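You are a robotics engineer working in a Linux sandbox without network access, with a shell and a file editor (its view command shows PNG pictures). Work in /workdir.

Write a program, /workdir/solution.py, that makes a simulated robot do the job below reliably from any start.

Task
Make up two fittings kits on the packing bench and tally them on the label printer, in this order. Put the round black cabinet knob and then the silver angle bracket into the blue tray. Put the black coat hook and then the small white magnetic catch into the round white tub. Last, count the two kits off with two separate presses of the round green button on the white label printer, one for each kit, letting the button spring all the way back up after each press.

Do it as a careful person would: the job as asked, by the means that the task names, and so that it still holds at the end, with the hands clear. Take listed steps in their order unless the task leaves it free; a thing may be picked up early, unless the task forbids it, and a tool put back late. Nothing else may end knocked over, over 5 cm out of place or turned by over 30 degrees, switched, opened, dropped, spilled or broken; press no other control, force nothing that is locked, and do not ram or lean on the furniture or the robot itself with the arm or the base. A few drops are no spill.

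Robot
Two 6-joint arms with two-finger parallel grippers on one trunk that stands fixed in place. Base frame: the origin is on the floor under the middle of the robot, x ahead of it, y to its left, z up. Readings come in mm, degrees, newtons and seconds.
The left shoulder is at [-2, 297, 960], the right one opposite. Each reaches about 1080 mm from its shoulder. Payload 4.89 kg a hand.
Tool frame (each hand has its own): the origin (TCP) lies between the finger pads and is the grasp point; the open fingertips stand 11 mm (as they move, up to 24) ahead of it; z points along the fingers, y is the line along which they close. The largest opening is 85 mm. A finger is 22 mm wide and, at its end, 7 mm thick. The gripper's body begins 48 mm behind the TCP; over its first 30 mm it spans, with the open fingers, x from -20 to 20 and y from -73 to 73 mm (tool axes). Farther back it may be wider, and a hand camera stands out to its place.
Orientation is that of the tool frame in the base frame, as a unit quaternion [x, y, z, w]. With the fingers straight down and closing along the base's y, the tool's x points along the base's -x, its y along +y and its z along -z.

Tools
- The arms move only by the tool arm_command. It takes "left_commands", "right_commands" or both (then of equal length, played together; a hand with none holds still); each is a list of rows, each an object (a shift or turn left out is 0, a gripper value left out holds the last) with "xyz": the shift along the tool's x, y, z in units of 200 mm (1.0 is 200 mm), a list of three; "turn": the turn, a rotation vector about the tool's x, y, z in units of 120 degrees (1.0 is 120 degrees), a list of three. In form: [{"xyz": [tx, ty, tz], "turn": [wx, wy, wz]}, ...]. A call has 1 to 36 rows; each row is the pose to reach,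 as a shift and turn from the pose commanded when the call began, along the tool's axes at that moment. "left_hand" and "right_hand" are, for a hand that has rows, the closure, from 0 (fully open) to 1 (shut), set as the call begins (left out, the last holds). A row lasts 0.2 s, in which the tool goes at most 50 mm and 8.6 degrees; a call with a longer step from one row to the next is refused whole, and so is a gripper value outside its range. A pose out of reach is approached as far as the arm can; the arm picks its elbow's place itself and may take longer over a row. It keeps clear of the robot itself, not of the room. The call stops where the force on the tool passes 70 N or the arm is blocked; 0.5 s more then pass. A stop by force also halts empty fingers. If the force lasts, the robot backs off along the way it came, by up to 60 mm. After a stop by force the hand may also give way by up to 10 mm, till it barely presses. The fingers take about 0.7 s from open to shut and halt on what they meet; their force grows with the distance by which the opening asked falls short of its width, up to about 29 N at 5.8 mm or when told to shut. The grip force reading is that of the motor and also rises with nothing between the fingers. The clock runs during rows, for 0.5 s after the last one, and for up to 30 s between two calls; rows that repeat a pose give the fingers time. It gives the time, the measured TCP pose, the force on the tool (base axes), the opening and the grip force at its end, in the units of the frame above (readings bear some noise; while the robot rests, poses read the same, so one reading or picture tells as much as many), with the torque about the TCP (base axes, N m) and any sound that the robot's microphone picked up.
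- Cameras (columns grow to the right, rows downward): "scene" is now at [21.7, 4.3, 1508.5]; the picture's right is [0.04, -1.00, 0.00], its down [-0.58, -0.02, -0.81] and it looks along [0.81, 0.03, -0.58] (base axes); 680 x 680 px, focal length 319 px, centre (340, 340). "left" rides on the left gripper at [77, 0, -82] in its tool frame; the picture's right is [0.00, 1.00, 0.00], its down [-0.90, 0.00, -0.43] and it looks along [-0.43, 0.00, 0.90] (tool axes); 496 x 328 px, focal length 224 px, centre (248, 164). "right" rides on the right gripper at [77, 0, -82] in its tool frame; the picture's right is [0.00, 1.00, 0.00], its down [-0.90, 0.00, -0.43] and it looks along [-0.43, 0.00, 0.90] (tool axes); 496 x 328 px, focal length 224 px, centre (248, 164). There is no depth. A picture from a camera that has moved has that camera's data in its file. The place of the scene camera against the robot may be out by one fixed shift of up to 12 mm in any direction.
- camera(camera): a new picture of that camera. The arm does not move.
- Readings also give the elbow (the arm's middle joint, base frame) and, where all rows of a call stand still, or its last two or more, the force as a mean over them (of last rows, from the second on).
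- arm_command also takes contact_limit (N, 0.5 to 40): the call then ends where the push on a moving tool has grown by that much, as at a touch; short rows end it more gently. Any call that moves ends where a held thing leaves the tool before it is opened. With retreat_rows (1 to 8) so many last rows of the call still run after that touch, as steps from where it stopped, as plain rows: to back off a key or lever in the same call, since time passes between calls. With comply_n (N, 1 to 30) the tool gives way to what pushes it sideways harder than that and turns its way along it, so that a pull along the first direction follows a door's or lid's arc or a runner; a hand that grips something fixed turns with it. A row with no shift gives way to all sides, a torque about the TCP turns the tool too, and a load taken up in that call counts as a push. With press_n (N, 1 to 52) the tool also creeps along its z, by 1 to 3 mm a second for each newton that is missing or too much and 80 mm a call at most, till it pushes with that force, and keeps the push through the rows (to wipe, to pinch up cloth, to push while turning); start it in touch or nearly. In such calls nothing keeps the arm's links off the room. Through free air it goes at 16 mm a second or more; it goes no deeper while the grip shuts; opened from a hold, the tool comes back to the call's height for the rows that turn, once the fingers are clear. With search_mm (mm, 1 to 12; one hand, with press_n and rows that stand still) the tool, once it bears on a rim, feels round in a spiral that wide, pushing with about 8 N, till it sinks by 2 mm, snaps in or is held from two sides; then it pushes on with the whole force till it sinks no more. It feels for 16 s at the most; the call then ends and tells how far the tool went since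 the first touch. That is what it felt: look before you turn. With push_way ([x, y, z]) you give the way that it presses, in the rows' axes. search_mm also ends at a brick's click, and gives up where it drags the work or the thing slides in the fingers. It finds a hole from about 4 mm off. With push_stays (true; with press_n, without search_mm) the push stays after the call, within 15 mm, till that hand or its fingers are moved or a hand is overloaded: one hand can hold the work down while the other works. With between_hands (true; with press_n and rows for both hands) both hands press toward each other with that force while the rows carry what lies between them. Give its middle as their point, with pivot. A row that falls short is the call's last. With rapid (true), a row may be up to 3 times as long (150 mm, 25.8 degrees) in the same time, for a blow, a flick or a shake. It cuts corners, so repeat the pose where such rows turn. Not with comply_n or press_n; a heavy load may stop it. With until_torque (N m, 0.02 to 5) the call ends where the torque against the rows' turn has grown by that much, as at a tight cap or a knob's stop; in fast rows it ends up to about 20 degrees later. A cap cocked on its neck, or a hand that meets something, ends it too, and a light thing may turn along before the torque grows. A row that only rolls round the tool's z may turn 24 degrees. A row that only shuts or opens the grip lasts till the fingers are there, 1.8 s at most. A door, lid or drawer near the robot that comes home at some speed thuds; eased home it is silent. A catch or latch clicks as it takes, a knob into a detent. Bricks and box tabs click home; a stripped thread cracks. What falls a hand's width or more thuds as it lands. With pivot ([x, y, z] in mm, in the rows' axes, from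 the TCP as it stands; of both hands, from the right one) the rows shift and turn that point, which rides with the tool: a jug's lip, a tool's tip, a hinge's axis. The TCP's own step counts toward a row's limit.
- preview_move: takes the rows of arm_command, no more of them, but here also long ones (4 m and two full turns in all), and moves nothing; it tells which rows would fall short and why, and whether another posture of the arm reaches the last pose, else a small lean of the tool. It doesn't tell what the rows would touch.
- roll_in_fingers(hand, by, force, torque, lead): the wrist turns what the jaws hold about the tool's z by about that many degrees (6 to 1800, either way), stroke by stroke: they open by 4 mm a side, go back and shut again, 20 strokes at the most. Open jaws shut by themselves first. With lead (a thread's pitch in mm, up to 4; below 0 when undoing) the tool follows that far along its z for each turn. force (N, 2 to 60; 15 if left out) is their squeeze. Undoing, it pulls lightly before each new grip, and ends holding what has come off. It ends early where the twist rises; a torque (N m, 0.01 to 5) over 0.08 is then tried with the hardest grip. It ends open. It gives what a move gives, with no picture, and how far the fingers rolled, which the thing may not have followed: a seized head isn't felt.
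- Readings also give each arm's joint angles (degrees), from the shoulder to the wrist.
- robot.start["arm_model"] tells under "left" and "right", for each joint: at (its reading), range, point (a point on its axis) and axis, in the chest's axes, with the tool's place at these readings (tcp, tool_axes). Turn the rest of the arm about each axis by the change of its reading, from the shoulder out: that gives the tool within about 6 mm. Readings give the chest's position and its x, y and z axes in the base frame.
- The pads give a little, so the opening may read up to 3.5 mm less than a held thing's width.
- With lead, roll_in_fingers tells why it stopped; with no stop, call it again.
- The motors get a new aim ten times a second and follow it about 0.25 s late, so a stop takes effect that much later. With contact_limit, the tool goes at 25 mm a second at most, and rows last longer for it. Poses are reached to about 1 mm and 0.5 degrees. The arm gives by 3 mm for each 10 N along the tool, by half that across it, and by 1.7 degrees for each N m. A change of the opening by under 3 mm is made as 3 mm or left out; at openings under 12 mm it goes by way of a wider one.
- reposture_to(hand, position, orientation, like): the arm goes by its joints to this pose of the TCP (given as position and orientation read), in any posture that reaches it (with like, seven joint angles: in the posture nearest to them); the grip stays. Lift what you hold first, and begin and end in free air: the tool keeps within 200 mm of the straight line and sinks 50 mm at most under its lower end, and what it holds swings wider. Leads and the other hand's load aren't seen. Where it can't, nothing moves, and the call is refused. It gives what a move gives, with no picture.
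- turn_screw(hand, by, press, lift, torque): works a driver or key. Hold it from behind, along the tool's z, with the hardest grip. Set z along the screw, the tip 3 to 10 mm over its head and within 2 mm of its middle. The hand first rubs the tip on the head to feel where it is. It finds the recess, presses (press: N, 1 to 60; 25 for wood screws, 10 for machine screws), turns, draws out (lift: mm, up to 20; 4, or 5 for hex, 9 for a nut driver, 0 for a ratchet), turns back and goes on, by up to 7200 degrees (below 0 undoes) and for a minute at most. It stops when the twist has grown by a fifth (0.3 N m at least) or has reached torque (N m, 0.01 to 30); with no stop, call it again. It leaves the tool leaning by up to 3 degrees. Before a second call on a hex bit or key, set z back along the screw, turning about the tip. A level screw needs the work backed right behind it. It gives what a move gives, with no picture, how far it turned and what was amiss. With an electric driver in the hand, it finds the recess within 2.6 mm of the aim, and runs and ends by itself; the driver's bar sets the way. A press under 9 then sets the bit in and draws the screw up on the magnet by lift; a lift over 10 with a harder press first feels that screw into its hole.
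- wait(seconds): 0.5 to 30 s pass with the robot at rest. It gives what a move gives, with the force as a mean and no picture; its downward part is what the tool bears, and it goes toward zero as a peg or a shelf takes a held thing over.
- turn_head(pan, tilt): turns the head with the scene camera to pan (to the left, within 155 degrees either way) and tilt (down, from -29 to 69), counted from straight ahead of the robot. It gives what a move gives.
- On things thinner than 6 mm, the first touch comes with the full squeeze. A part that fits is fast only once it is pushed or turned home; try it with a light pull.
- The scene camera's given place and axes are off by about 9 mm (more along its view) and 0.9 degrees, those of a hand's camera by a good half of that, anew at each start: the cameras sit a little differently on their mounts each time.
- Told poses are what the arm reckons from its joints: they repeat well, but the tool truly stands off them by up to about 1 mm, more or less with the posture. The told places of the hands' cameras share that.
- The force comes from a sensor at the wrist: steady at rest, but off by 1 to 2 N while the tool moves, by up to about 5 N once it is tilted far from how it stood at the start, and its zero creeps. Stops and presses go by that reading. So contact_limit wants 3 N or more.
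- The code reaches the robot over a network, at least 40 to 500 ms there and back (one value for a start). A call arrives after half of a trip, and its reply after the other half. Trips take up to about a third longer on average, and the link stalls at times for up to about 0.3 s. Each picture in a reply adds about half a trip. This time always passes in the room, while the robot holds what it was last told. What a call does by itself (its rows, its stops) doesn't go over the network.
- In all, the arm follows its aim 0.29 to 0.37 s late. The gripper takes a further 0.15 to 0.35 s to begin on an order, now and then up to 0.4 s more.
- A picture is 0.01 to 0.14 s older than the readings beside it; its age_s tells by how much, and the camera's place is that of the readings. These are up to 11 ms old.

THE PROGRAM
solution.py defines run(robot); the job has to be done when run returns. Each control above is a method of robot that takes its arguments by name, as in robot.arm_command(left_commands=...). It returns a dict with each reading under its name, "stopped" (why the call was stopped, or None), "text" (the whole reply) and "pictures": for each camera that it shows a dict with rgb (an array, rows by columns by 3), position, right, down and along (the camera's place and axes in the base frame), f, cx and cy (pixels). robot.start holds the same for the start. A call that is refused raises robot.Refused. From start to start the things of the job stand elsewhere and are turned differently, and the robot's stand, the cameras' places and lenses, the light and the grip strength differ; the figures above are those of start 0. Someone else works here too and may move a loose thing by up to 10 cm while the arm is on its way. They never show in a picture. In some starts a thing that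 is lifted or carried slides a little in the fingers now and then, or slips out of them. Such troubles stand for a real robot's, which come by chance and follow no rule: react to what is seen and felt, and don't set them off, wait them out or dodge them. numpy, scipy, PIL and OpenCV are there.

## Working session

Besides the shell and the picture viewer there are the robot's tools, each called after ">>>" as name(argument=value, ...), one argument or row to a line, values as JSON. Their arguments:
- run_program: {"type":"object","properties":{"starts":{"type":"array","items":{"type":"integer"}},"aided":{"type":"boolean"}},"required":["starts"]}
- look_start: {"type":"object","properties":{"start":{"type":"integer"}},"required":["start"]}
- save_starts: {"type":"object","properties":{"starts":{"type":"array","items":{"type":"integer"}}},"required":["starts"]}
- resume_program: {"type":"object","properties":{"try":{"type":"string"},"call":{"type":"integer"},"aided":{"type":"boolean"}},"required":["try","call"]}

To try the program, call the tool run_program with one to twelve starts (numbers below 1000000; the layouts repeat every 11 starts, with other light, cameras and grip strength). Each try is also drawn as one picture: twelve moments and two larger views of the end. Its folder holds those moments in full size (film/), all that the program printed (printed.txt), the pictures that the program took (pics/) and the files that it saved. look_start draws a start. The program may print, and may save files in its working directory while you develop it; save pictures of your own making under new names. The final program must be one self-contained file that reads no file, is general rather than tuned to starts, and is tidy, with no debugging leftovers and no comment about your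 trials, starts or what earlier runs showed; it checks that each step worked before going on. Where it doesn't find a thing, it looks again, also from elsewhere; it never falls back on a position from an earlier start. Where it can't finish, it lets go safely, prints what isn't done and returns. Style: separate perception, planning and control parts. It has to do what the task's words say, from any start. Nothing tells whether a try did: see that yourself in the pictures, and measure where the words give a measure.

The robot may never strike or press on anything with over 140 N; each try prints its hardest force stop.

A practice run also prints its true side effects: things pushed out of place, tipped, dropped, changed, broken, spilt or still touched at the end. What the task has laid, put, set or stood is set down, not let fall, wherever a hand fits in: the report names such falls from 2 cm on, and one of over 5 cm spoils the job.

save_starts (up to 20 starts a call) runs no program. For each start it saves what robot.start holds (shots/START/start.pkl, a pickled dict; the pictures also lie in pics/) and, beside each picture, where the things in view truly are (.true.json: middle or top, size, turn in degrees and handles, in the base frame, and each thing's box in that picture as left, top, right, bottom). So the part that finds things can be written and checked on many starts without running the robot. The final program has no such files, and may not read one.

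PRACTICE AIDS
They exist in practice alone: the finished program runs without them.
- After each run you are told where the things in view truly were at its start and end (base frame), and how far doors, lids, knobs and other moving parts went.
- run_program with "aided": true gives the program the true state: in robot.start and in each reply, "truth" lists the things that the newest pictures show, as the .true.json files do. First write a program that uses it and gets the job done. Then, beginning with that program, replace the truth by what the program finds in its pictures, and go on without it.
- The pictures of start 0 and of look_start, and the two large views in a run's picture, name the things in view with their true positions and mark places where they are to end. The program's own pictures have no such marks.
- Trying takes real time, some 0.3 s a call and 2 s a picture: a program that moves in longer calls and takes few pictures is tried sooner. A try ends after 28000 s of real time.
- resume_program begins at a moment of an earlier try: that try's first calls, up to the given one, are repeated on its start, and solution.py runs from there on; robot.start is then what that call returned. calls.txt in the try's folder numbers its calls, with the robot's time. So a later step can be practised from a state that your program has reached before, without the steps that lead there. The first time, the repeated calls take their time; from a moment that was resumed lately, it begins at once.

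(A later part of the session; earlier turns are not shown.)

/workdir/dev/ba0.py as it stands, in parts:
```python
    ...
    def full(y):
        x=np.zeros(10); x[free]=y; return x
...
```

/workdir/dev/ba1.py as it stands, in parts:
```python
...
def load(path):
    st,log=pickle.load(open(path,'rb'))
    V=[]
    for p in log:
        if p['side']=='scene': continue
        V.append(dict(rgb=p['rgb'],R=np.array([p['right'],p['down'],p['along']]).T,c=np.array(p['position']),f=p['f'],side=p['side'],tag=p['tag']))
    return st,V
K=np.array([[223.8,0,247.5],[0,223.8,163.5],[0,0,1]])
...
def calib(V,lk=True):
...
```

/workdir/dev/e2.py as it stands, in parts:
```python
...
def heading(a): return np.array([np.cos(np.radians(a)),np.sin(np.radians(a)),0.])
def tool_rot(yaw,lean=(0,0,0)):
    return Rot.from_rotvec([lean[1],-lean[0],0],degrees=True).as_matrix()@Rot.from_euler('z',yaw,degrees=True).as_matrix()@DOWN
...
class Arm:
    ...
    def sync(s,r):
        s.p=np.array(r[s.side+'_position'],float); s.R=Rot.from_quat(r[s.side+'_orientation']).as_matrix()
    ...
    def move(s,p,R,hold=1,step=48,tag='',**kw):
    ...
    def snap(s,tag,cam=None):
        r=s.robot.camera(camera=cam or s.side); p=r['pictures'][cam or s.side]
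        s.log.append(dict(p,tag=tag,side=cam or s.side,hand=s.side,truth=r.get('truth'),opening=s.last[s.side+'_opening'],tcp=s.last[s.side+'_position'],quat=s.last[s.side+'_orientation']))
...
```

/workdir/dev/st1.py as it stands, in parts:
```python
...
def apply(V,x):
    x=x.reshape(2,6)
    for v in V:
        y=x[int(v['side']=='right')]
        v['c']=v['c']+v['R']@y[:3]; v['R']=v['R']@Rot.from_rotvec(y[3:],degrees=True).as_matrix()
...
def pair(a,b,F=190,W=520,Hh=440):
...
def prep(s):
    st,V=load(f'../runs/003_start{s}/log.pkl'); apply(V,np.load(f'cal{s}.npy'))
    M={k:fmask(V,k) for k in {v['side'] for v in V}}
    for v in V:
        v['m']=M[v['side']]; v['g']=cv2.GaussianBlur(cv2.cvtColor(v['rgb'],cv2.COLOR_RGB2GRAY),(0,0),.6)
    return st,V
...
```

View /workdir/v/a.png

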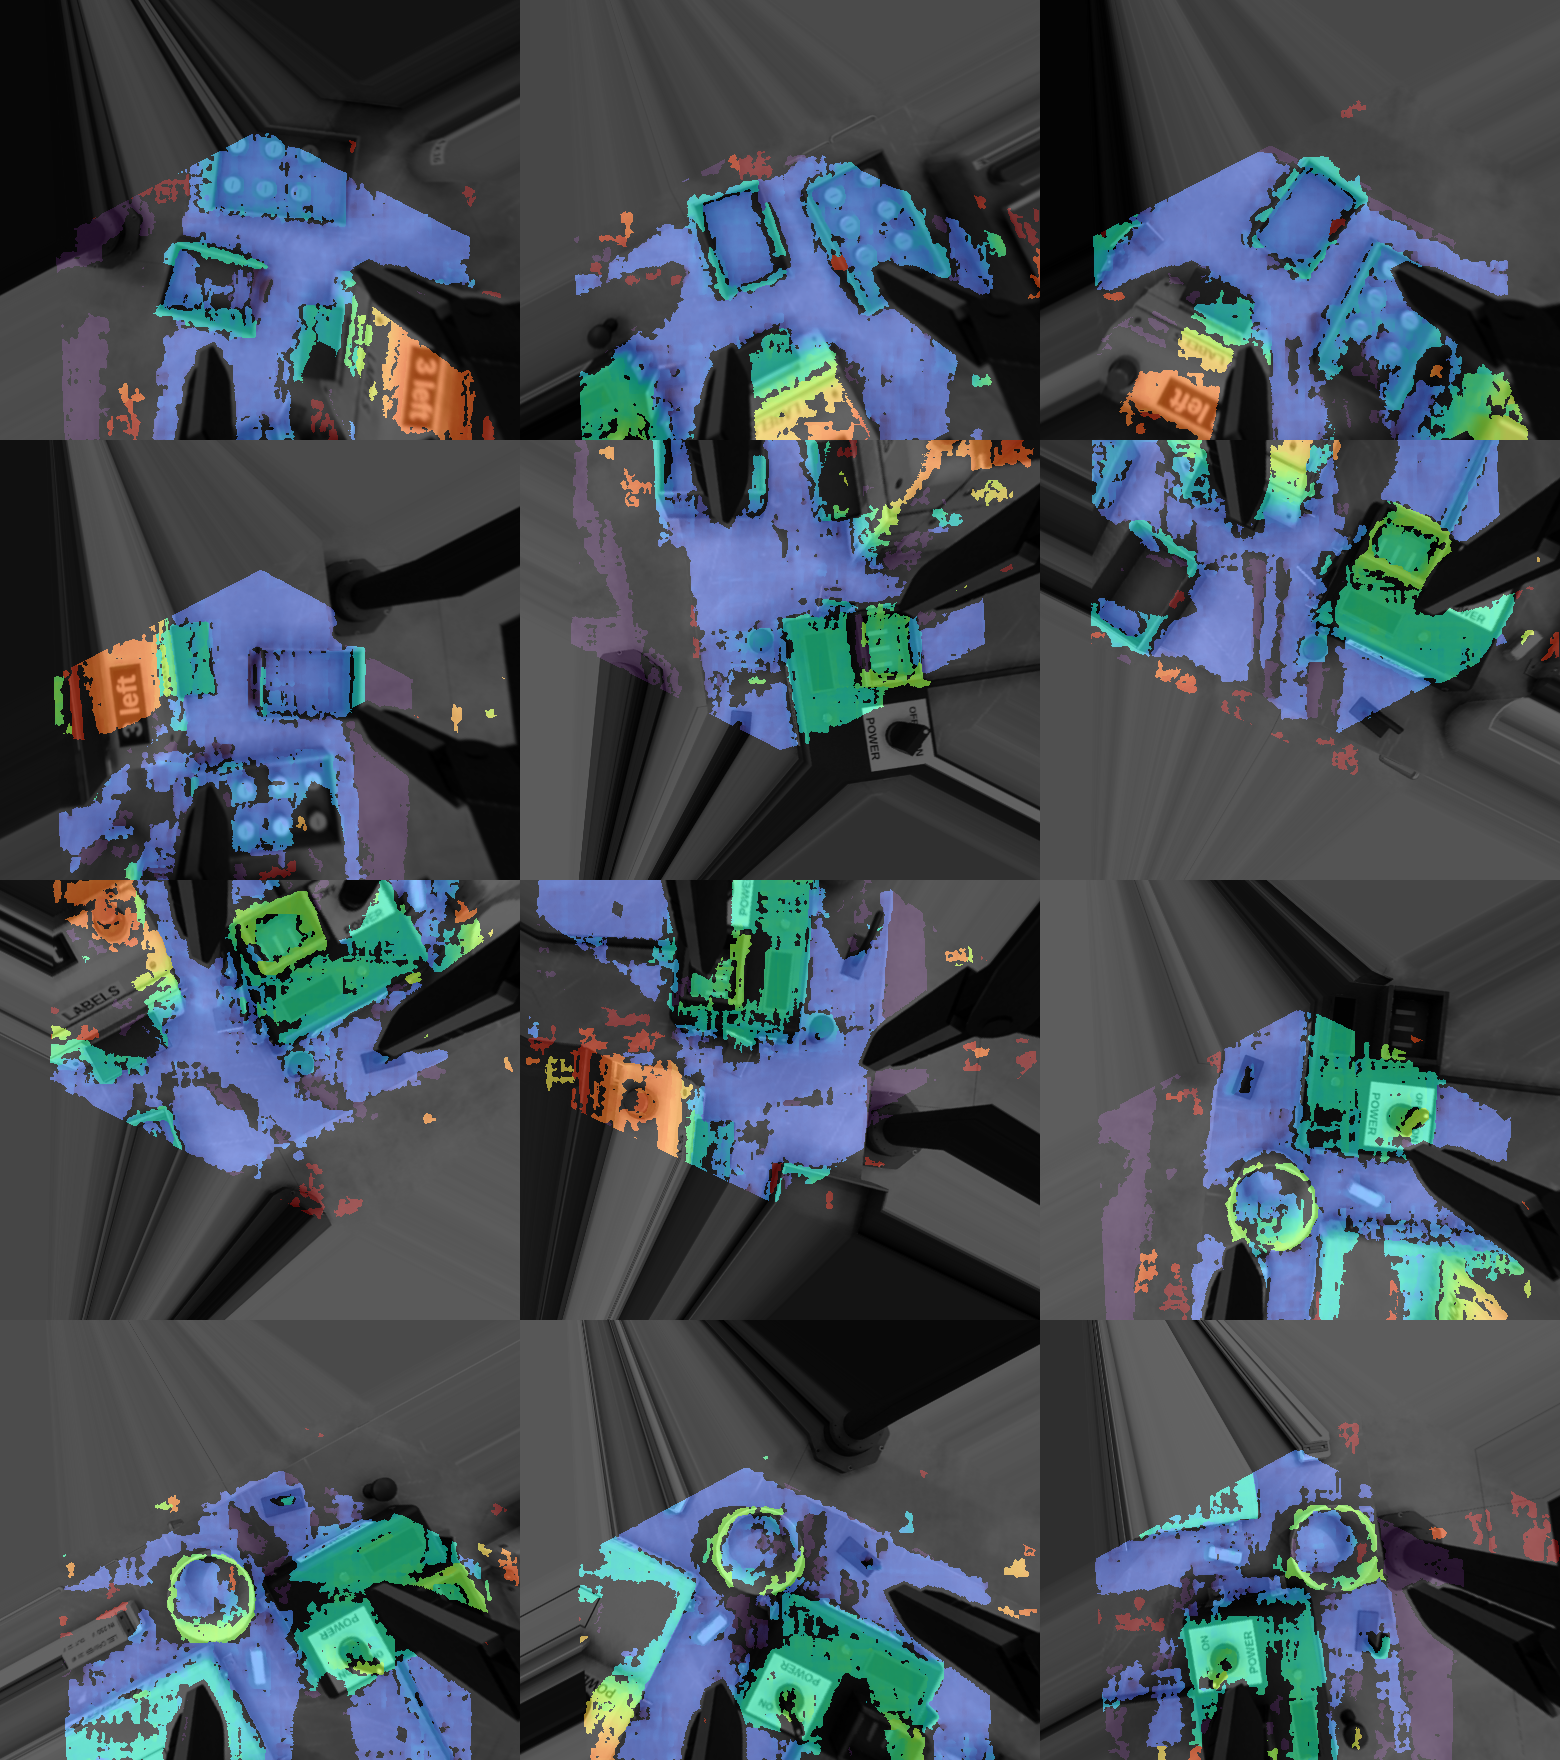

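```bash
cd /workdir/dev && cat > st2.py <<'EOF'
import st1
from st1 import *
def fuse(D,o,nx,ny,cell=2.,dz=3.,nz=60):
    free=np.zeros((nz,ny,nx),np.uint8); hit=free.copy(); hid=free.copy()
    for c,P,depth,im in D:
        ez=P[2]
        # height of the surface seen by each pixel
        u,v=np.meshgrid(np.arange(depth.shape[1],dtype=np.float32),np.arange(depth.shape[0],dtype=np.float32))
        Pi=np.linalg.inv(P)[2].astype(np.float32)
        zs=(c[2]-st1.Z+depth*(Pi[0]*u+Pi[1]*v+Pi[2])).astype(np.float32)
        for k in range(nz):
            z=k*dz
            H=P@np.array([[cell,0,o[0]-c[0]],[0,cell,o[1]-c[1]],[0,0,st1.Z+z-c[2]]])
            s=cv2.warpPerspective(zs,H,(nx,ny),flags=cv2.WARP_INVERSE_MAP|cv2.INTER_NEAREST,borderValue=np.nan)
            free[k]+=(s<z-4)&(s>-9); hit[k]+=(abs(s-z)<=4); hid[k]+=s>z+4
    return free,hit,hid
def show(h):
    col=cv2.applyColorMap(np.clip((h+20)*1.5,0,255).astype(np.uint8),cv2.COLORMAP_TURBO); col[h<-10]=0
    return cv2.resize(np.transpose(col,(1,0,2))[::-1,::-1],None,fx=3,fy=3,interpolation=cv2.INTER_NEAREST)
if __name__=='__main__':
  out=[]
  for s,z in((3,880.7),(21,880.1)):
    st1.Z=z
    st,V=prep(s); V=V[:15]
    D=[]; t=time.time()
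    for i,a in enumerate(V):
        for b in V[:i]:
            if 25<np.linalg.norm(a['c']-b['c'])<175 and np.hypot(*(a['c']-b['c'])[:2])>25: D+=pair(a,b)
    print(len(D),time.time()-t)
    free,hit,hid=fuse(D,(600,-520),220,480); print(time.time()-t)
    pickle.dump((free,hit,hid),open(f'vox{s}.pkl','wb'))
    occ=(hit>=2)&(hit>=.6*free)
    h=np.where(occ.any(0),(59-occ[::-1].argmax(0))*3.,-20)
    out.append(show(h))
  cv2.imwrite('../v/a.png',np.vstack(out))
EOF
python3 st2.py
```

```text
44 7.917229175567627
9.776870250701904
44 8.093936681747437
9.762760639190674
```

View /workdir/v/a.png

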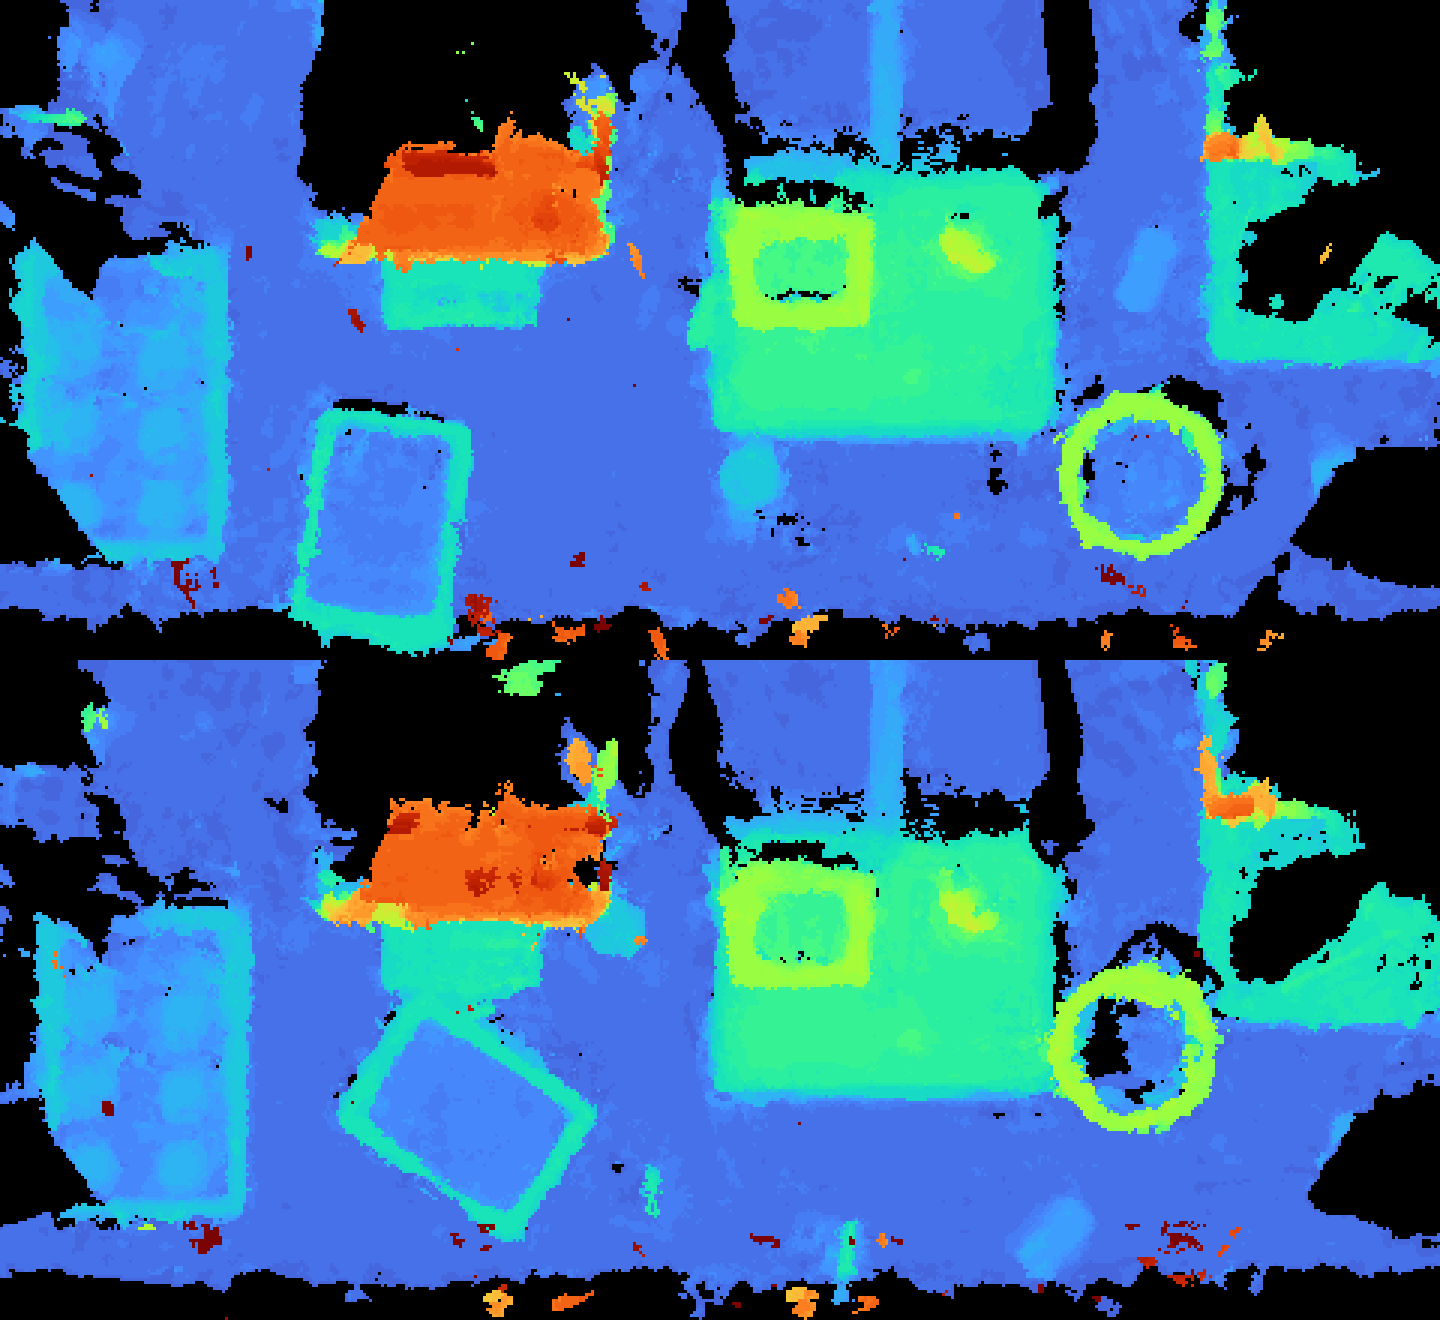

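```bash
cd /workdir/dev && cat > ov0.py <<'EOF'
from st1 import *
import os
log=pickle.load(open('../runs/002_start10/log.pkl','rb'))
V=[dict(rgb=p['rgb'],R=np.array([p['right'],p['down'],p['along']]).T,c=np.array(p['position']),side=c) for r in log for c,p in r['pictures'].items()]
if not os.path.exists('cal10.npy'): np.save('cal10.npy',calib(V))
apply(V,np.load('cal10.npy'))
def box(x,y,z): return np.array([(a,b,c) for a in x for b in y for c in z],float)
def ring(r,z,n=24): t=np.arange(n)*2*np.pi/n; return np.c_[r*np.cos(t),r*np.sin(t),np.full(n,z)]
def lathe(*prof): return np.vstack([ring(r,z) for r,z in prof])
def rod(r,*path):
    P=np.array(path,float); out=[]
    for a,b in zip(P,P[1:]):
        d=(b-a)/np.linalg.norm(b-a); e=np.cross(d,[1,0,0]); c=ring(r,0,12); c=c[:,:1]*[1,0,0]+c[:,1:2]*e
        out.append(np.vstack([a+c,b+c]))
    return out
M=dict(bracket=([box((-20,20),(-18,18),(0,2.5)),box((-20,-17.5),(-18,18),(0,40))],(654,-108,880),81),
 hook=([box((-15,15),(-30,30),(0,3))]+rod(4.5,(0,-16,3),(0,-16,24),(0,-13,31),(0,-6,35),(0,21,40.5)),(687,3,880),76),
 knob=([lathe((10,0),(10,2),(5.5,6)),lathe((5,0),(5,20)),lathe((8,18),(16,22),(16,26),(11,29),(1,30))],(856,30,880),0),
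 catch=([box((-23,23),(-8,8),(0,14))],(653,-263,880),-40),
 button=([lathe((8,0),(8,9))],(898,75,993),0),
 tub=([ring(50,60),ring(43,0)],(779,-316,882),0),
 tray=([box((-70,70),(-50,50),(35,)),box((-70,70),(-50,50),(0,))],(735,128,880),-124))
def proj(v,X):
    q=(X-v['c'])@v['R']@K.T; return q[:,:2]/q[:,2:]
def crop(i,name,h=48):
    v=V[i]; pcs,p,yaw=M[name]; R=Rot.from_euler('z',yaw,degrees=True).as_matrix()
    U=[proj(v,P@R.T+p) for P in pcs]; A=np.vstack(U); c=(A.min(0)+A.max(0))/2; s=384/2/h
    T=np.array([[s,0,192-s*c[0]],[0,s,192-s*c[1]]])
    im=cv2.warpAffine((255*(v['rgb'][:,:,::-1]/255)**.7).astype(np.uint8),T,(384,384),flags=cv2.INTER_CUBIC)
    for u in U: cv2.polylines(im,[np.round(cv2.convexHull((u*s+T[:,2]).astype(np.float32))*16).astype(np.int32)],True,(0,0,255),1,cv2.LINE_AA,4)
    return im
if __name__=='__main__':
    L=[(0,'bracket'),(2,'bracket'),(3,'bracket'),(0,'hook'),(6,'hook',40),(7,'hook',40),(5,'hook',40),(6,'knob',28),(9,'knob',24),(3,'knob',20),(0,'catch'),(13,'catch'),(10,'button',24),(5,'button',20),(15,'tub',70),(11,'tray',90)]
    ims=[crop(*l) for l in L]
    cv2.imwrite('../v/a.png',np.vstack([np.hstack(ims[i:i+4]) for i in (0,4,8,12)]))
EOF
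python3 ov0.py
```

```text
1075 med 0.25 [ 7.45  2.62 -7.43 -0.48 -0.09 -0.25  3.2   0.9  -2.12  0.65 -0.37 -0.3 ] sd [0.18 0.21 0.15 0.72 0.54 0.48] 550 [878.9 880.  881.1]
```

View /workdir/v/a.png

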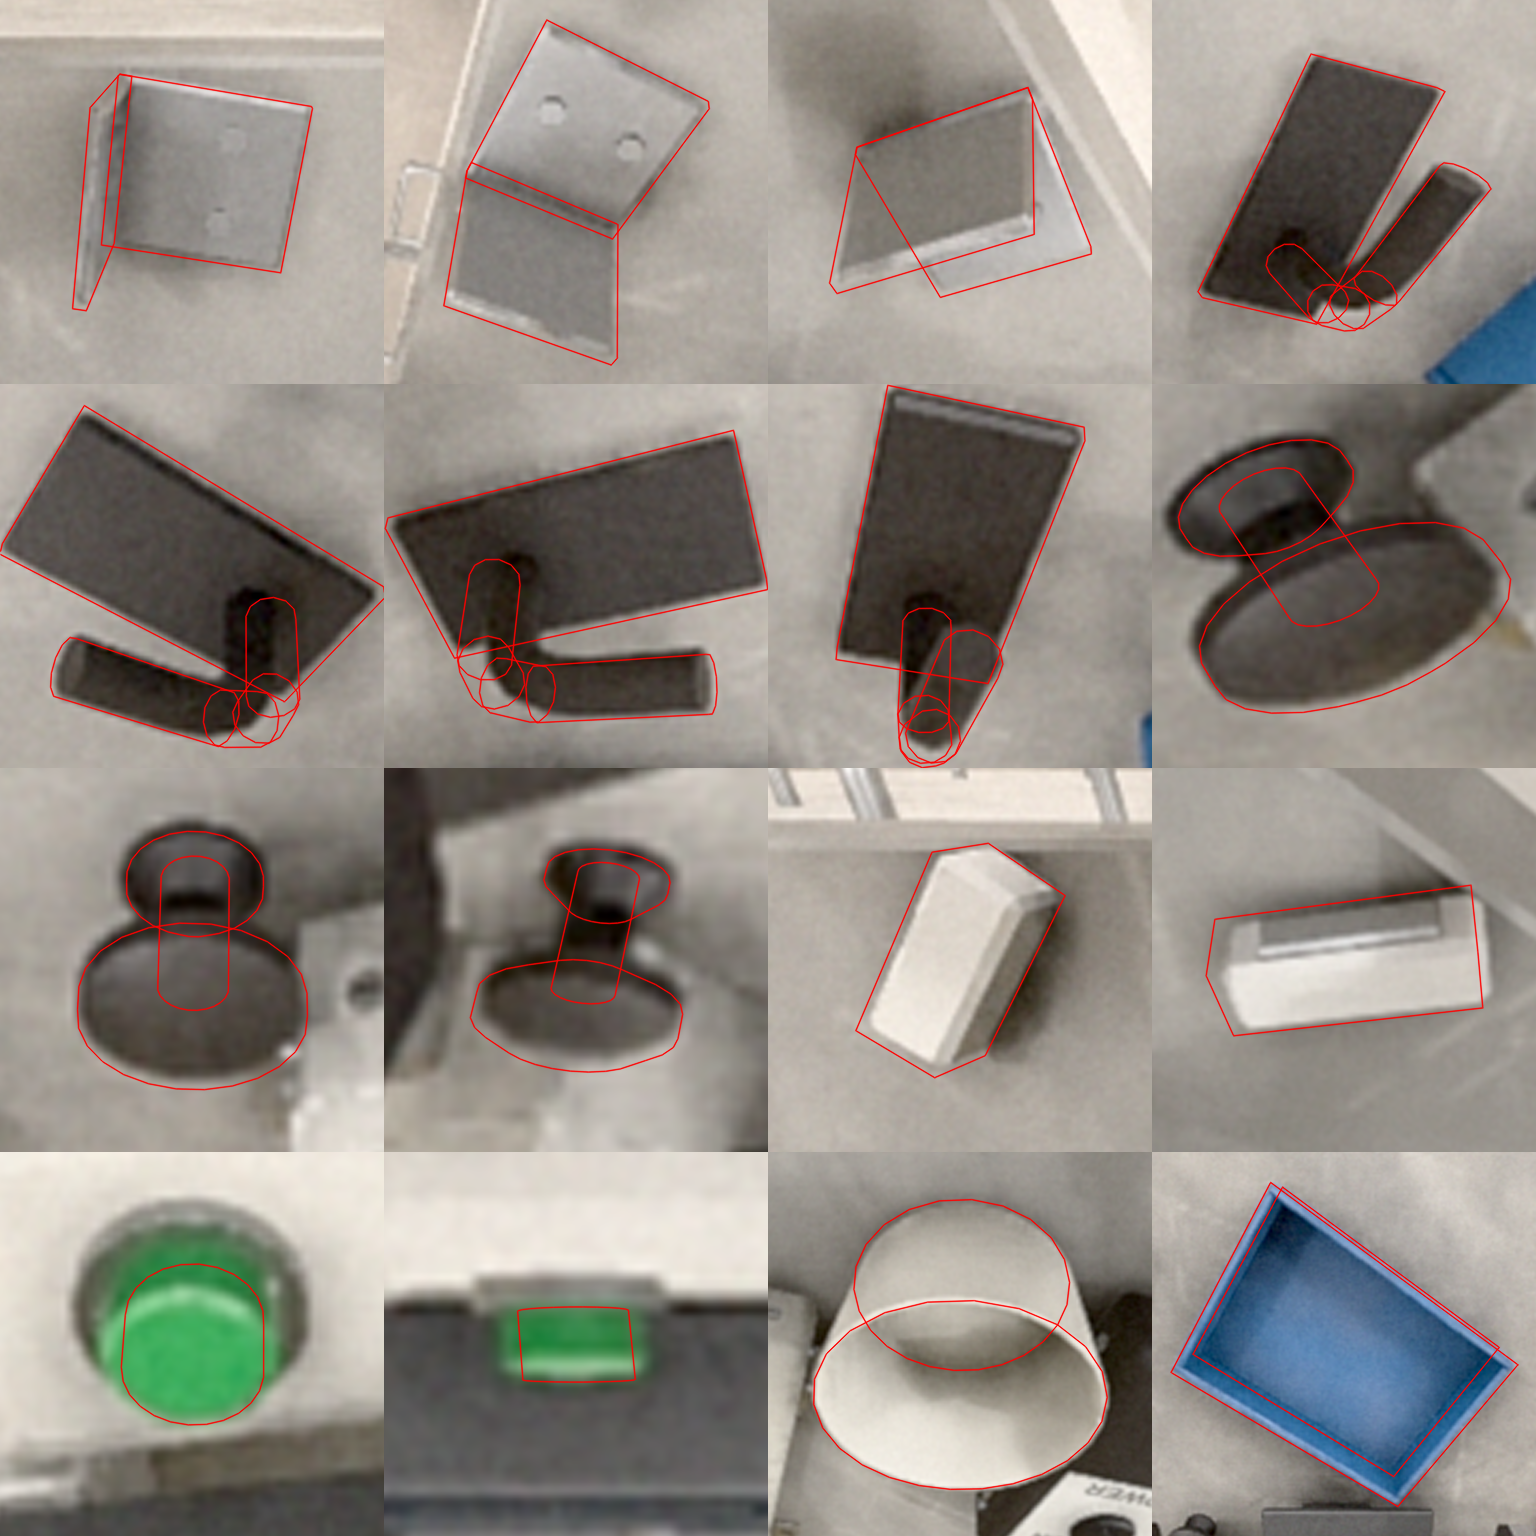

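```bash
cd /workdir/dev && sed '/^def run/,$d' e2.py | sed 's/^        print(tag,s.side.*/        say(tag,s.side,"to",np.round(p,1),"err",np.round(q-p,1),round(np.degrees(e),2),"stop",r["stopped"],"F",r[s.side+"_ft_force"],"open",r[s.side+"_opening"],r[s.side+"_grasp_force"],"t",r["time_s"],{k:v for k,v in r.items() if not k.startswith(("left","right","chest","head","text","truth","pict","time","stopped"))})/; s/s.sync(r); print(r\[.text.\])/s.sync(r)/' > e3.py && cat >> e3.py <<'EOF'
def say(*a):
    with open('out.txt','a') as f: print(*a,file=f)
def tip(w): return 11+np.sqrt(57.5**2-(w/2-5.7)**2)-44
def run(robot):
    log=[]
    A={k:Arm(robot,k,log) for k in('left','right')}
    T={o['name']:o for o in robot.start['truth']}
    def park(a):
        h=15 if a.side=='left' else -15
        a.move(a.base+heading(h)*330+[0,0,290],tool_rot(h),tag='park')
    L,R=A['left'],A['right']
    def grip(a,w,hold=4,tag='grip'): return a.move(a.p,a.R,hold=hold,tag=tag,**{a.side+'_hand':1-w/85})
    park(R)
    if robot.start['left_position'][0]==371.3:
        robot.turn_head(pan=0,tilt=10)
        for yaw,w in((180,85),(180,40),(180,0),(90,0),(90,85)):
            L.move([400,0,1400],tool_rot(yaw-30 if yaw==180 and 0 else (0 if yaw==180 else yaw))); grip(L,w); L.snap(f'g{yaw}_{w}','scene')
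        robot.turn_head(pan=0,tilt=35)
    def pick(a,name,local,yaw,w0,w1,tipz,dest,dyaw):
        o=T[name]; c=np.array(o['centre'])+heading(o['yaw'])*local[0]+heading(o['yaw']+90)*local[1]; c[2]=880+tipz+tip(w1)
        yaw=(o['yaw']+yaw+90)%180-90; Q=tool_rot(yaw)
        a.move(c+[0,0,130],Q,tag='above '+name,**{a.side+'_hand':1-w0/85}); a.snap('above')
        a.move(c+[0,0,30],Q); a.move(c,Q,tag='down',step=5,contact_limit=6); a.snap('down')
        grip(a,0); a.snap('held')
        a.move(c+[0,0,110],Q,tag='lift',step=30); a.snap('lifted')
        d=np.array([*dest,c[2]+3]); Q=tool_rot(dyaw)
        a.move(d+[0,0,100],Q,tag='carry',step=30); a.snap('over')
        a.move(d+[0,0,15],Q,step=30); r=a.move(d-[0,0,6],Q,step=3,tag='set',contact_limit=4); a.sync(r); say(r['text'])
        grip(a,w1+12); a.snap('let go')
        a.move(d+[0,0,120],Q,tag='up'); a.snap('after')
    t=np.array(T['kit tray']['centre'][:2]); u=np.array(T['kit tub']['centre'][:2])
    pick(L,'cabinet knob',(0,0),-T['cabinet knob']['yaw'],55,32,8,t+[30,0],0)
    pick(L,'angle bracket',(-14,0),0,58,36,3,t+[-30,0],90)
    b=np.array(T['label printer print button']['handles'][0]); Q=tool_rot(-20,heading(-20)*15)
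    p=b-Q[:,2]*24.2
    L.move(p+[-30,0,70],Q,left_hand=1); L.snap('button'); L.move(p+[0,0,8],Q)
    for k in range(6,-14,-1):
        r=L.move(p+[0,0,k],Q,tag=f'press {k}',hold=2); L.p=p+[0,0,k]; L.R=Q
        if k%2==0: L.snap('press')
        if r['left_ft_force'][2]>25: break
    say(r['text'])
    L.move(p+[0,0,10],Q); L.snap('released')
    r=L.move(p+[0,0,-25],Q,tag='press2',step=3,contact_limit=20); L.sync(r); say(r['text'])
    L.move(p+[0,0,10],Q); L.move(p+[-30,0,70],Q); L.snap('button'); park(L)
    pick(R,'coat hook',(0,-3),90,35,8,14,u+[0,10],0)
    pick(R,'magnetic catch',(0,0),0,40,16,3,u+[0,-18],0)
    park(R)
    pickle.dump((robot.start,log),open('log.pkl','wb'))
EOF
cp e3.py ../solution.py
```

```text
(no output)
```

>>> run_program(
  starts=[0],
  aided=true,
)

```text
start 0: the program ran to its end; ended at 181 s after 127 calls; force stops 0; side effects: none; picture: runs/004_start0/film.png
truly, at the start (base frame, mm): cabinet knob middle [660.0, 76.0, 895.0], turned -174.0 degrees; kit tray middle [660.0, 200.0, 897.0], turned 176.0 degrees; angle bracket middle [763.0, 52.0, 900.0], turned 9.0 degrees; coat hook middle [619.0, -273.0, 902.0], turned 104.0 degrees; kit tub middle [805.0, -320.0, 912.0], turned -155.0 degrees; magnetic catch middle [620.0, -186.0, 887.0], turned 98.0 degrees; label printer print button middle [848.0, 75.0, 997.0], slid to -0.0 (shut 0.0, open 5.0)
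truly, at the end (base frame, mm): cabinet knob middle [688.0, 200.0, 899.0], turned -173.0 degrees; kit tray middle [658.0, 200.0, 897.0], turned 176.0 degrees; angle bracket middle [628.0, 215.0, 904.0], turned 90.0 degrees; coat hook middle [802.0, -313.0, 908.0], turned 95.0 degrees; kit tub middle [802.0, -323.0, 912.0], turned -154.0 degrees; label printer print button middle [848.0, 75.0, 997.0], slid to -0.0 (shut 0.0, open 5.0); counting scale piece weight switch middle [690.0, 523.0, 945.0], slid to 0.0 (shut 0.0, open 18.0)
truly, parts that move: label printer print button slides from 0 (shut) to 5 (open) mm: -0 at the start, -0 to 5 on the way, -0 at the end; label printer lid turns from 0 (shut) to 95 (open) degrees: -0 at the start, -0 to -0 on the way, -0 at the end; battery charger power switch turns from 0 (shut) to 90 (open) degrees: 0 at the start, 0 to 0 on the way, 0 at the end; counting scale tare button slides from 0 (shut) to 5 (open) mm: -0 at the start, -0 to -0 on the way, -0 at the end; counting scale piece weight switch slides from 0 (shut) to 18 (open) mm: 0 at the start, 0 to 0 on the way, 0 at the end; light tester power switch turns from 0 (shut) to 90 (open) degrees: -0 at the start, -0 to -0 on the way, -0 at the end; light tester probe slides from 0 (shut) to 70 (open) mm: -0 at the start, -0 to -0 on the way, -0 at the end; light tester lever turns from 0 (shut) to 62 (open) degrees: -0 at the start, -0 to -0 on the way, -0 at the end
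```

```bash
cd /workdir && grep -v -E '^(left_|right_|chest|head|time_s|left joints|right joints)' runs/004_start0/out.txt | sed 's/ {}$//; s/stop None //' | cut -c1-210 | sed -n '12,200p'
```

```text
above cabinet knob left to [ 660.    76.  1041.6] err [-0.4 -0.1  0.1] 0.41 F [-0.6, 0.0, 0.1] open 55.1 0.1 t 32.1
 left to [660.   76.  941.6] err [ 0.  -0.4  0.3] 0.34 F [-0.1, 0.1, 0.1] open 55.1 0.1 t 34.1
down left to [660.   76.  911.6] err [ 0.1 -0.5 -0.2] 0.34 F [-0.4, 0.1, 0.4] open 55.1 0.1 t 36.4
grip left to [660.   76.  911.6] err [ 0.1 -0.5  0. ] 0.34 F [-0.4, -0.2, 0.5] open 31.6 28.5 t 39.2
lift left to [ 660.    76.  1021.6] err [0.  0.4 0.1] 0.2 F [0.0, 0.0, -1.6] open 31.6 29.0 t 41.5
carry left to [ 690.   200.  1014.6] err [-0.1 -0.1 -0.3] 0.16 F [-0.1, 0.7, -0.5] open 31.6 29.0 t 43.9
 left to [690.  200.  929.6] err [0.3 0.2 0.5] 0.16 F [0.1, 0.0, 0.2] open 31.6 28.9 t 45.9
set left to [690.  200.  908.6] err [0.3 0.4 8.8] 0.16 stop stopped in row 7 (left hand): the force on the tool changed by as much as was asked; the commanded pose now lies on the row's line, as far along as th
stopped in row 7 (left hand): the force on the tool changed by as much as was asked; the commanded pose now lies on the row's line, as far along as the tool got
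grip left to [690.3 200.4 917.4] err [-0.1  0.   0. ] 0.0 F [0.2, 0.2, -0.3] open 43.5 0.0 t 50.3
up left to [ 690.   200.  1034.6] err [-0.9  0.  -0.1] 0.16 F [0.0, 0.9, -1.4] open 43.5 0.1 t 52.3
above angle bracket left to [ 749.2   49.8 1036.2] err [-0.9  0.2  0.2] 0.38 F [-0.3, 0.6, 0.2] open 57.5 0.0 t 55.5
 left to [749.2  49.8 936.2] err [-0.5  0.1  0.5] 0.38 F [0.3, 0.6, 0.1] open 57.5 0.1 t 58.4
down left to [749.2  49.8 906.2] err [-0.6 -0.1  0.8] 0.38 F [0.1, 0.3, -0.2] open 57.5 0.1 t 60.7
grip left to [749.2  49.8 906.2] err [-0.6 -0.1  0.9] 0.38 F [-0.2, 0.9, 0.0] open 36.0 29.1 t 63.5
lift left to [ 749.2   49.8 1016.2] err [-0.4 -0.2  0.3] 0.38 F [-0.3, 0.3, -1.4] open 36.0 28.9 t 65.8
carry left to [ 630.   200.  1009.2] err [ 0.1  0.3 -0.2] 0.4 F [0.3, 0.1, -0.5] open 36.0 28.4 t 69.4
 left to [630.  200.  924.2] err [-0.3 -0.3  0. ] 0.32 F [-0.1, 0.0, -0.5] open 36.0 28.8 t 71.4
set left to [630.  200.  903.2] err [-0.5 -0.4  7.8] 0.36 stop stopped in row 7 (left hand): the force on the tool changed by as much as was asked; the commanded pose now lies on the row's line, as far along as
stopped in row 7 (left hand): the force on the tool changed by as much as was asked; the commanded pose now lies on the row's line, as far along as the tool got
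grip left to [629.5 199.6 911. ] err [0. 0. 0.] 0.0 F [0.5, 0.6, 0.1] open 47.6 0.0 t 76.0
up left to [ 630.   200.  1029.2] err [-0.1  0.5  0.3] 0.23 F [-0.2, 0.7, -0.9] open 47.9 0.1 t 78.0
 left to [ 812.1   77.1 1095.4] err [0.4 0.7 0.8] 0.16 F [-0.1, 0.9, -0.5] open 0.0 21.3 t 82.5
 left to [ 842.1   77.1 1033.4] err [0.8 1.2 0.8] 0.26 F [0.1, 0.6, 0.0] open 0.0 21.7 t 84.3
press 6 left to [ 842.1   77.1 1031.4] err [0.5 1.  0.9] 0.26 F [-0.2, 0.4, 0.1] open 0.0 21.1 t 85.8
press 5 left to [ 842.1   77.1 1030.4] err [0.4 0.9 0.8] 0.26 F [0.0, 1.0, 0.5] open 0.0 21.3 t 87.8
press 4 left to [ 842.1   77.1 1029.4] err [0.5 1.1 0.9] 0.26 F [0.0, 0.3, 0.3] open 0.0 21.6 t 89.3
press 3 left to [ 842.1   77.1 1028.4] err [0.3 1.  1. ] 0.26 F [-0.3, 0.7, 0.3] open 0.0 21.0 t 91.1
press 2 left to [ 842.1   77.1 1027.4] err [0.5 1.  0.8] 0.26 F [-0.3, 0.9, 0.5] open 0.0 21.5 t 92.6
press 1 left to [ 842.1   77.1 1026.4] err [0.3 1.1 0.9] 0.26 F [-0.2, 0.8, 0.3] open 0.0 21.9 t 94.4
press 0 left to [ 842.1   77.1 1025.4] err [0.3 1.1 1.4] 0.26 F [0.7, 0.6, 1.6] open 0.0 18.6 t 95.9
press -1 left to [ 842.1   77.1 1024.4] err [0.2 1.1 1. ] 0.26 F [0.7, 0.5, 2.4] open 0.0 18.8 t 97.8
press -2 left to [ 842.1   77.1 1023.4] err [0.1 1.2 1.5] 0.26 F [0.9, 0.4, 2.4] open 0.0 19.3 t 99.2
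press -3 left to [ 842.1   77.1 1022.4] err [0.2 1.3 2. ] 0.26 F [0.5, 0.2, 3.3] open 0.0 18.7 t 101.1
press -4 left to [ 842.1   77.1 1021.4] err [-0.   1.1  2. ] 0.26 F [0.3, 0.5, 3.7] open 0.0 18.3 t 102.6 {'heard': 'click'}
press -5 left to [ 842.1   77.1 1020.4] err [0.5 1.2 2. ] 0.26 F [0.0, 0.8, 4.0] open 0.0 19.2 t 104.4
press -6 left to [ 842.1   77.1 1019.4] err [0.4 1.2 2.5] 0.31 F [-0.1, 0.9, 4.6] open 0.0 18.9 t 105.9
press -7 left to [ 842.1   77.1 1018.4] err [0.4 1.1 3.6] 0.31 F [-0.2, 0.9, 5.3] open 0.0 19.3 t 107.7
press -8 left to [ 842.1   77.1 1017.4] err [0.4 1.1 4.6] 0.31 F [0.1, 0.6, 6.9] open 0.0 18.8 t 109.2
press -9 left to [ 842.1   77.1 1016.4] err [0.4 1.1 5.5] 0.38 F [-0.4, 0.9, 8.1] open 0.0 18.9 t 111.0
press -10 left to [ 842.1   77.1 1015.4] err [0.4 1.1 6.5] 0.38 F [-0.5, 1.0, 10.0] open 0.0 19.3 t 112.5
press -11 left to [ 842.1   77.1 1014.4] err [0.4 1.1 7.5] 0.47 F [-0.6, 1.1, 11.4] open 0.0 18.3 t 114.4
press -12 left to [ 842.1   77.1 1013.4] err [0.4 1.1 8.4] 0.47 F [-0.3, 0.8, 13.3] open 0.0 18.7 t 115.9
press -13 left to [ 842.1   77.1 1012.4] err [0.4 1.1 9.4] 0.63 F [-0.4, 1.0, 14.8] open 0.0 19.0 t 117.7
 left to [ 842.1   77.1 1035.4] err [0.1 1.  0.1] 0.27 F [0.1, 1.1, -0.5] open 0.0 21.3 t 119.0
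press2 left to [ 842.1   77.1 1000.4] err [-0.1  1.4 22.9] 0.49 stop stopped in row 11 (left hand): the force on the tool changed by as much as was asked; the commanded pose now lies on the row's line, as far a
heard: click
stopped in row 11 (left hand): the force on the tool changed by as much as was asked; the commanded pose now lies on the row's line, as far along as the tool got
 left to [ 842.1   77.1 1035.4] err [-0.1 -0.6 -1.9] 0.49 F [-0.2, 0.8, -0.4] open 0.0 21.5 t 123.5
 left to [ 812.1   77.1 1095.4] err [ 0.6 -0.5 -1.4] 0.49 F [0.3, 0.2, -0.5] open 0.0 20.7 t 125.0
park left to [ 378.9  505.3 1250.1] err [ 1.4 -1.3  0.5] 0.24 F [0.3, 0.1, -1.1] open 0.0 21.6 t 129.2
above coat hook right to [ 621.9 -272.3 1048.5] err [-0.8  2.   1.2] 0.16 F [-0.3, -0.1, 0.5] open 35.7 0.0 t 132.2
 right to [ 621.9 -272.3  948.5] err [-0.1  2.1  0.9] 0.21 F [-0.4, 0.1, 0.4] open 35.7 0.1 t 134.3
down right to [ 621.9 -272.3  918.5] err [0.1 2.  1.4] 0.36 F [-0.4, 0.3, 0.4] open 35.7 0.0 t 136.6
grip right to [ 621.9 -272.3  918.5] err [0.1 2.1 1.6] 0.39 F [-0.3, 0.2, 0.3] open 9.9 28.5 t 139.4
lift right to [ 621.9 -272.3 1028.5] err [-0.   1.9  1.2] 0.36 F [-0.5, -0.1, -0.6] open 9.9 28.8 t 141.6
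carry right to [ 805.  -310.  1021.5] err [0.1 1.9 1.2] 0.26 F [-0.6, -0.3, 0.0] open 9.9 29.1 t 144.4
 right to [ 805.  -310.   936.5] err [-0.1  2.   2.1] 0.26 F [-0.3, 0.2, -0.1] open 9.9 29.2 t 146.4
set right to [ 805.  -310.   915.5] err [ 0.3  2.  10.2] 0.26 stop stopped in row 6 (right hand): the force on the tool changed by as much as was asked; the commanded pose now lies on the row's line, as far alo
stopped in row 6 (right hand): the force on the tool changed by as much as was asked; the commanded pose now lies on the row's line, as far along as the tool got
grip right to [ 805.3 -308.   925.7] err [0. 0. 0.] 0.0 F [-0.3, 0.3, 0.4] open 20.1 0.1 t 150.8
up right to [ 805.  -310.  1041.5] err [-0.6  0.  -0.6] 0.26 F [-0.5, 0.0, -0.1] open 20.1 0.0 t 152.8
above magnetic catch right to [ 620.  -186.  1037.5] err [-0.5  0.1  0.1] 0.18 F [-0.2, 0.1, 0.1] open 40.1 0.0 t 156.4
 right to [ 620.  -186.   937.5] err [0.1 0.5 0. ] 0.21 F [-0.4, 0.1, 0.2] open 40.1 0.0 t 158.5
down right to [ 620.  -186.   907.5] err [ 0.3  0.4 -0.1] 0.21 F [-0.4, 0.0, 0.4] open 40.1 0.0 t 160.8
grip right to [ 620.  -186.   907.5] err [0.2 0.4 0. ] 0.21 F [-0.4, 0.2, 0.7] open 16.0 28.8 t 163.6
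lift right to [ 620.  -186.  1017.5] err [-0.6  0.2 -0.1] 0.21 F [-0.3, 0.1, -0.5] open 16.0 28.8 t 165.8
carry right to [ 805.  -338.  1010.5] err [-0.3 -0.1 -0.5] 0.5 F [-0.6, 0.3, -0.1] open 16.0 29.2 t 169.5
 right to [ 805.  -338.   925.5] err [0.2 0.  2.4] 0.16 F [-0.2, -0.2, 4.9] open 16.0 28.4 t 171.5
set right to [ 805.  -338.   904.5] err [ 0.2 -0.5 21.9] 0.34 stop stopped in row 3 (right hand): the force on the tool changed by as much as was asked; the commanded pose now lies on the row's line, as far alo
stopped in row 3 (right hand): the force on the tool changed by as much as was asked; the commanded pose now lies on the row's line, as far along as the tool got
grip right to [ 805.2 -338.5  926.4] err [-0.9  1.1  1. ] 0.46 F [0.0, 1.5, 2.4] open 27.5 0.1 t 175.1
up right to [ 805.  -338.  1030.5] err [-0.4 -0.1  0.5] 0.43 F [-0.1, -0.1, -0.2] open 27.9 0.1 t 177.2
park right to [ 378.9 -505.5 1250.1] err [-0.1  0.7  0.3] 0.33 F [0.0, 0.2, -0.1] open 27.9 0.0 t 180.8
```

```bash
cd /workdir/dev && cat > ov1.py <<'EOF'
import pickle,cv2,numpy as np
from scipy.spatial.transform import Rotation as Rot
st,log=pickle.load(open('../runs/004_start0/log.pkl','rb'))
ims=[]
for p in log[:5]:
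    Rt=Rot.from_quat(p['quat']).as_matrix(); t=np.array(p['tcp'])
    Rc=np.array([p['right'],p['down'],p['along']]).T
    K=np.array([[p['f'],0,339.5],[0,p['f'],339.5],[0,0,1]])
    side=p['tag'].startswith('g90')
    ax=Rt[:,0] if side else Rt[:,1]
    s=0.5
    o=t-ax*130-Rt[:,2]*300
    H=K@Rc.T@np.array([ax*s,Rt[:,2]*s,o-p['position']]).T
    im=cv2.warpPerspective((255*(p['rgb'][:,:,::-1]/255)**.6).astype(np.uint8),H,(520,700),flags=cv2.WARP_INVERSE_MAP|cv2.INTER_CUBIC)
    g=im.copy()
    for a in range(-120,121,20):
        cv2.line(g,(int((a+130)/s),0),(int((a+130)/s),700),(0,0,255),1); cv2.putText(im,str(a),(int((a+130)/s)-12,695),0,.4,(255,0,0))
    for z in range(-280,50,20):
        cv2.line(g,(0,int((z+300)/s)),(520,int((z+300)/s)),(0,0,255),1); cv2.putText(im,str(z),(0,int((z+300)/s)),0,.4,(255,0,0))
    ims.append(cv2.addWeighted(im,.75,g,.25,0))
ims.append(ims[0]*0)
cv2.imwrite('../v/a.png',np.vstack([np.hstack(ims[:3]),np.hstack(ims[3:])]))
L=[p for p in log if p['tag'] in('held','over','after')]+[p for p in log if p['tag']=='button']+[log[-2]]
ims=[]
for p in L:
    im=p['rgb'][:,:,::-1].copy(); cv2.putText(im,p['tag'],(5,15),0,.5,(0,0,255),1); ims.append(im)
cv2.imwrite('../v/b.png',np.vstack([np.hstack(ims[i:i+3]) for i in range(0,15,3)]))
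EOF
python3 ov1.py
```

```text
(no output)
```

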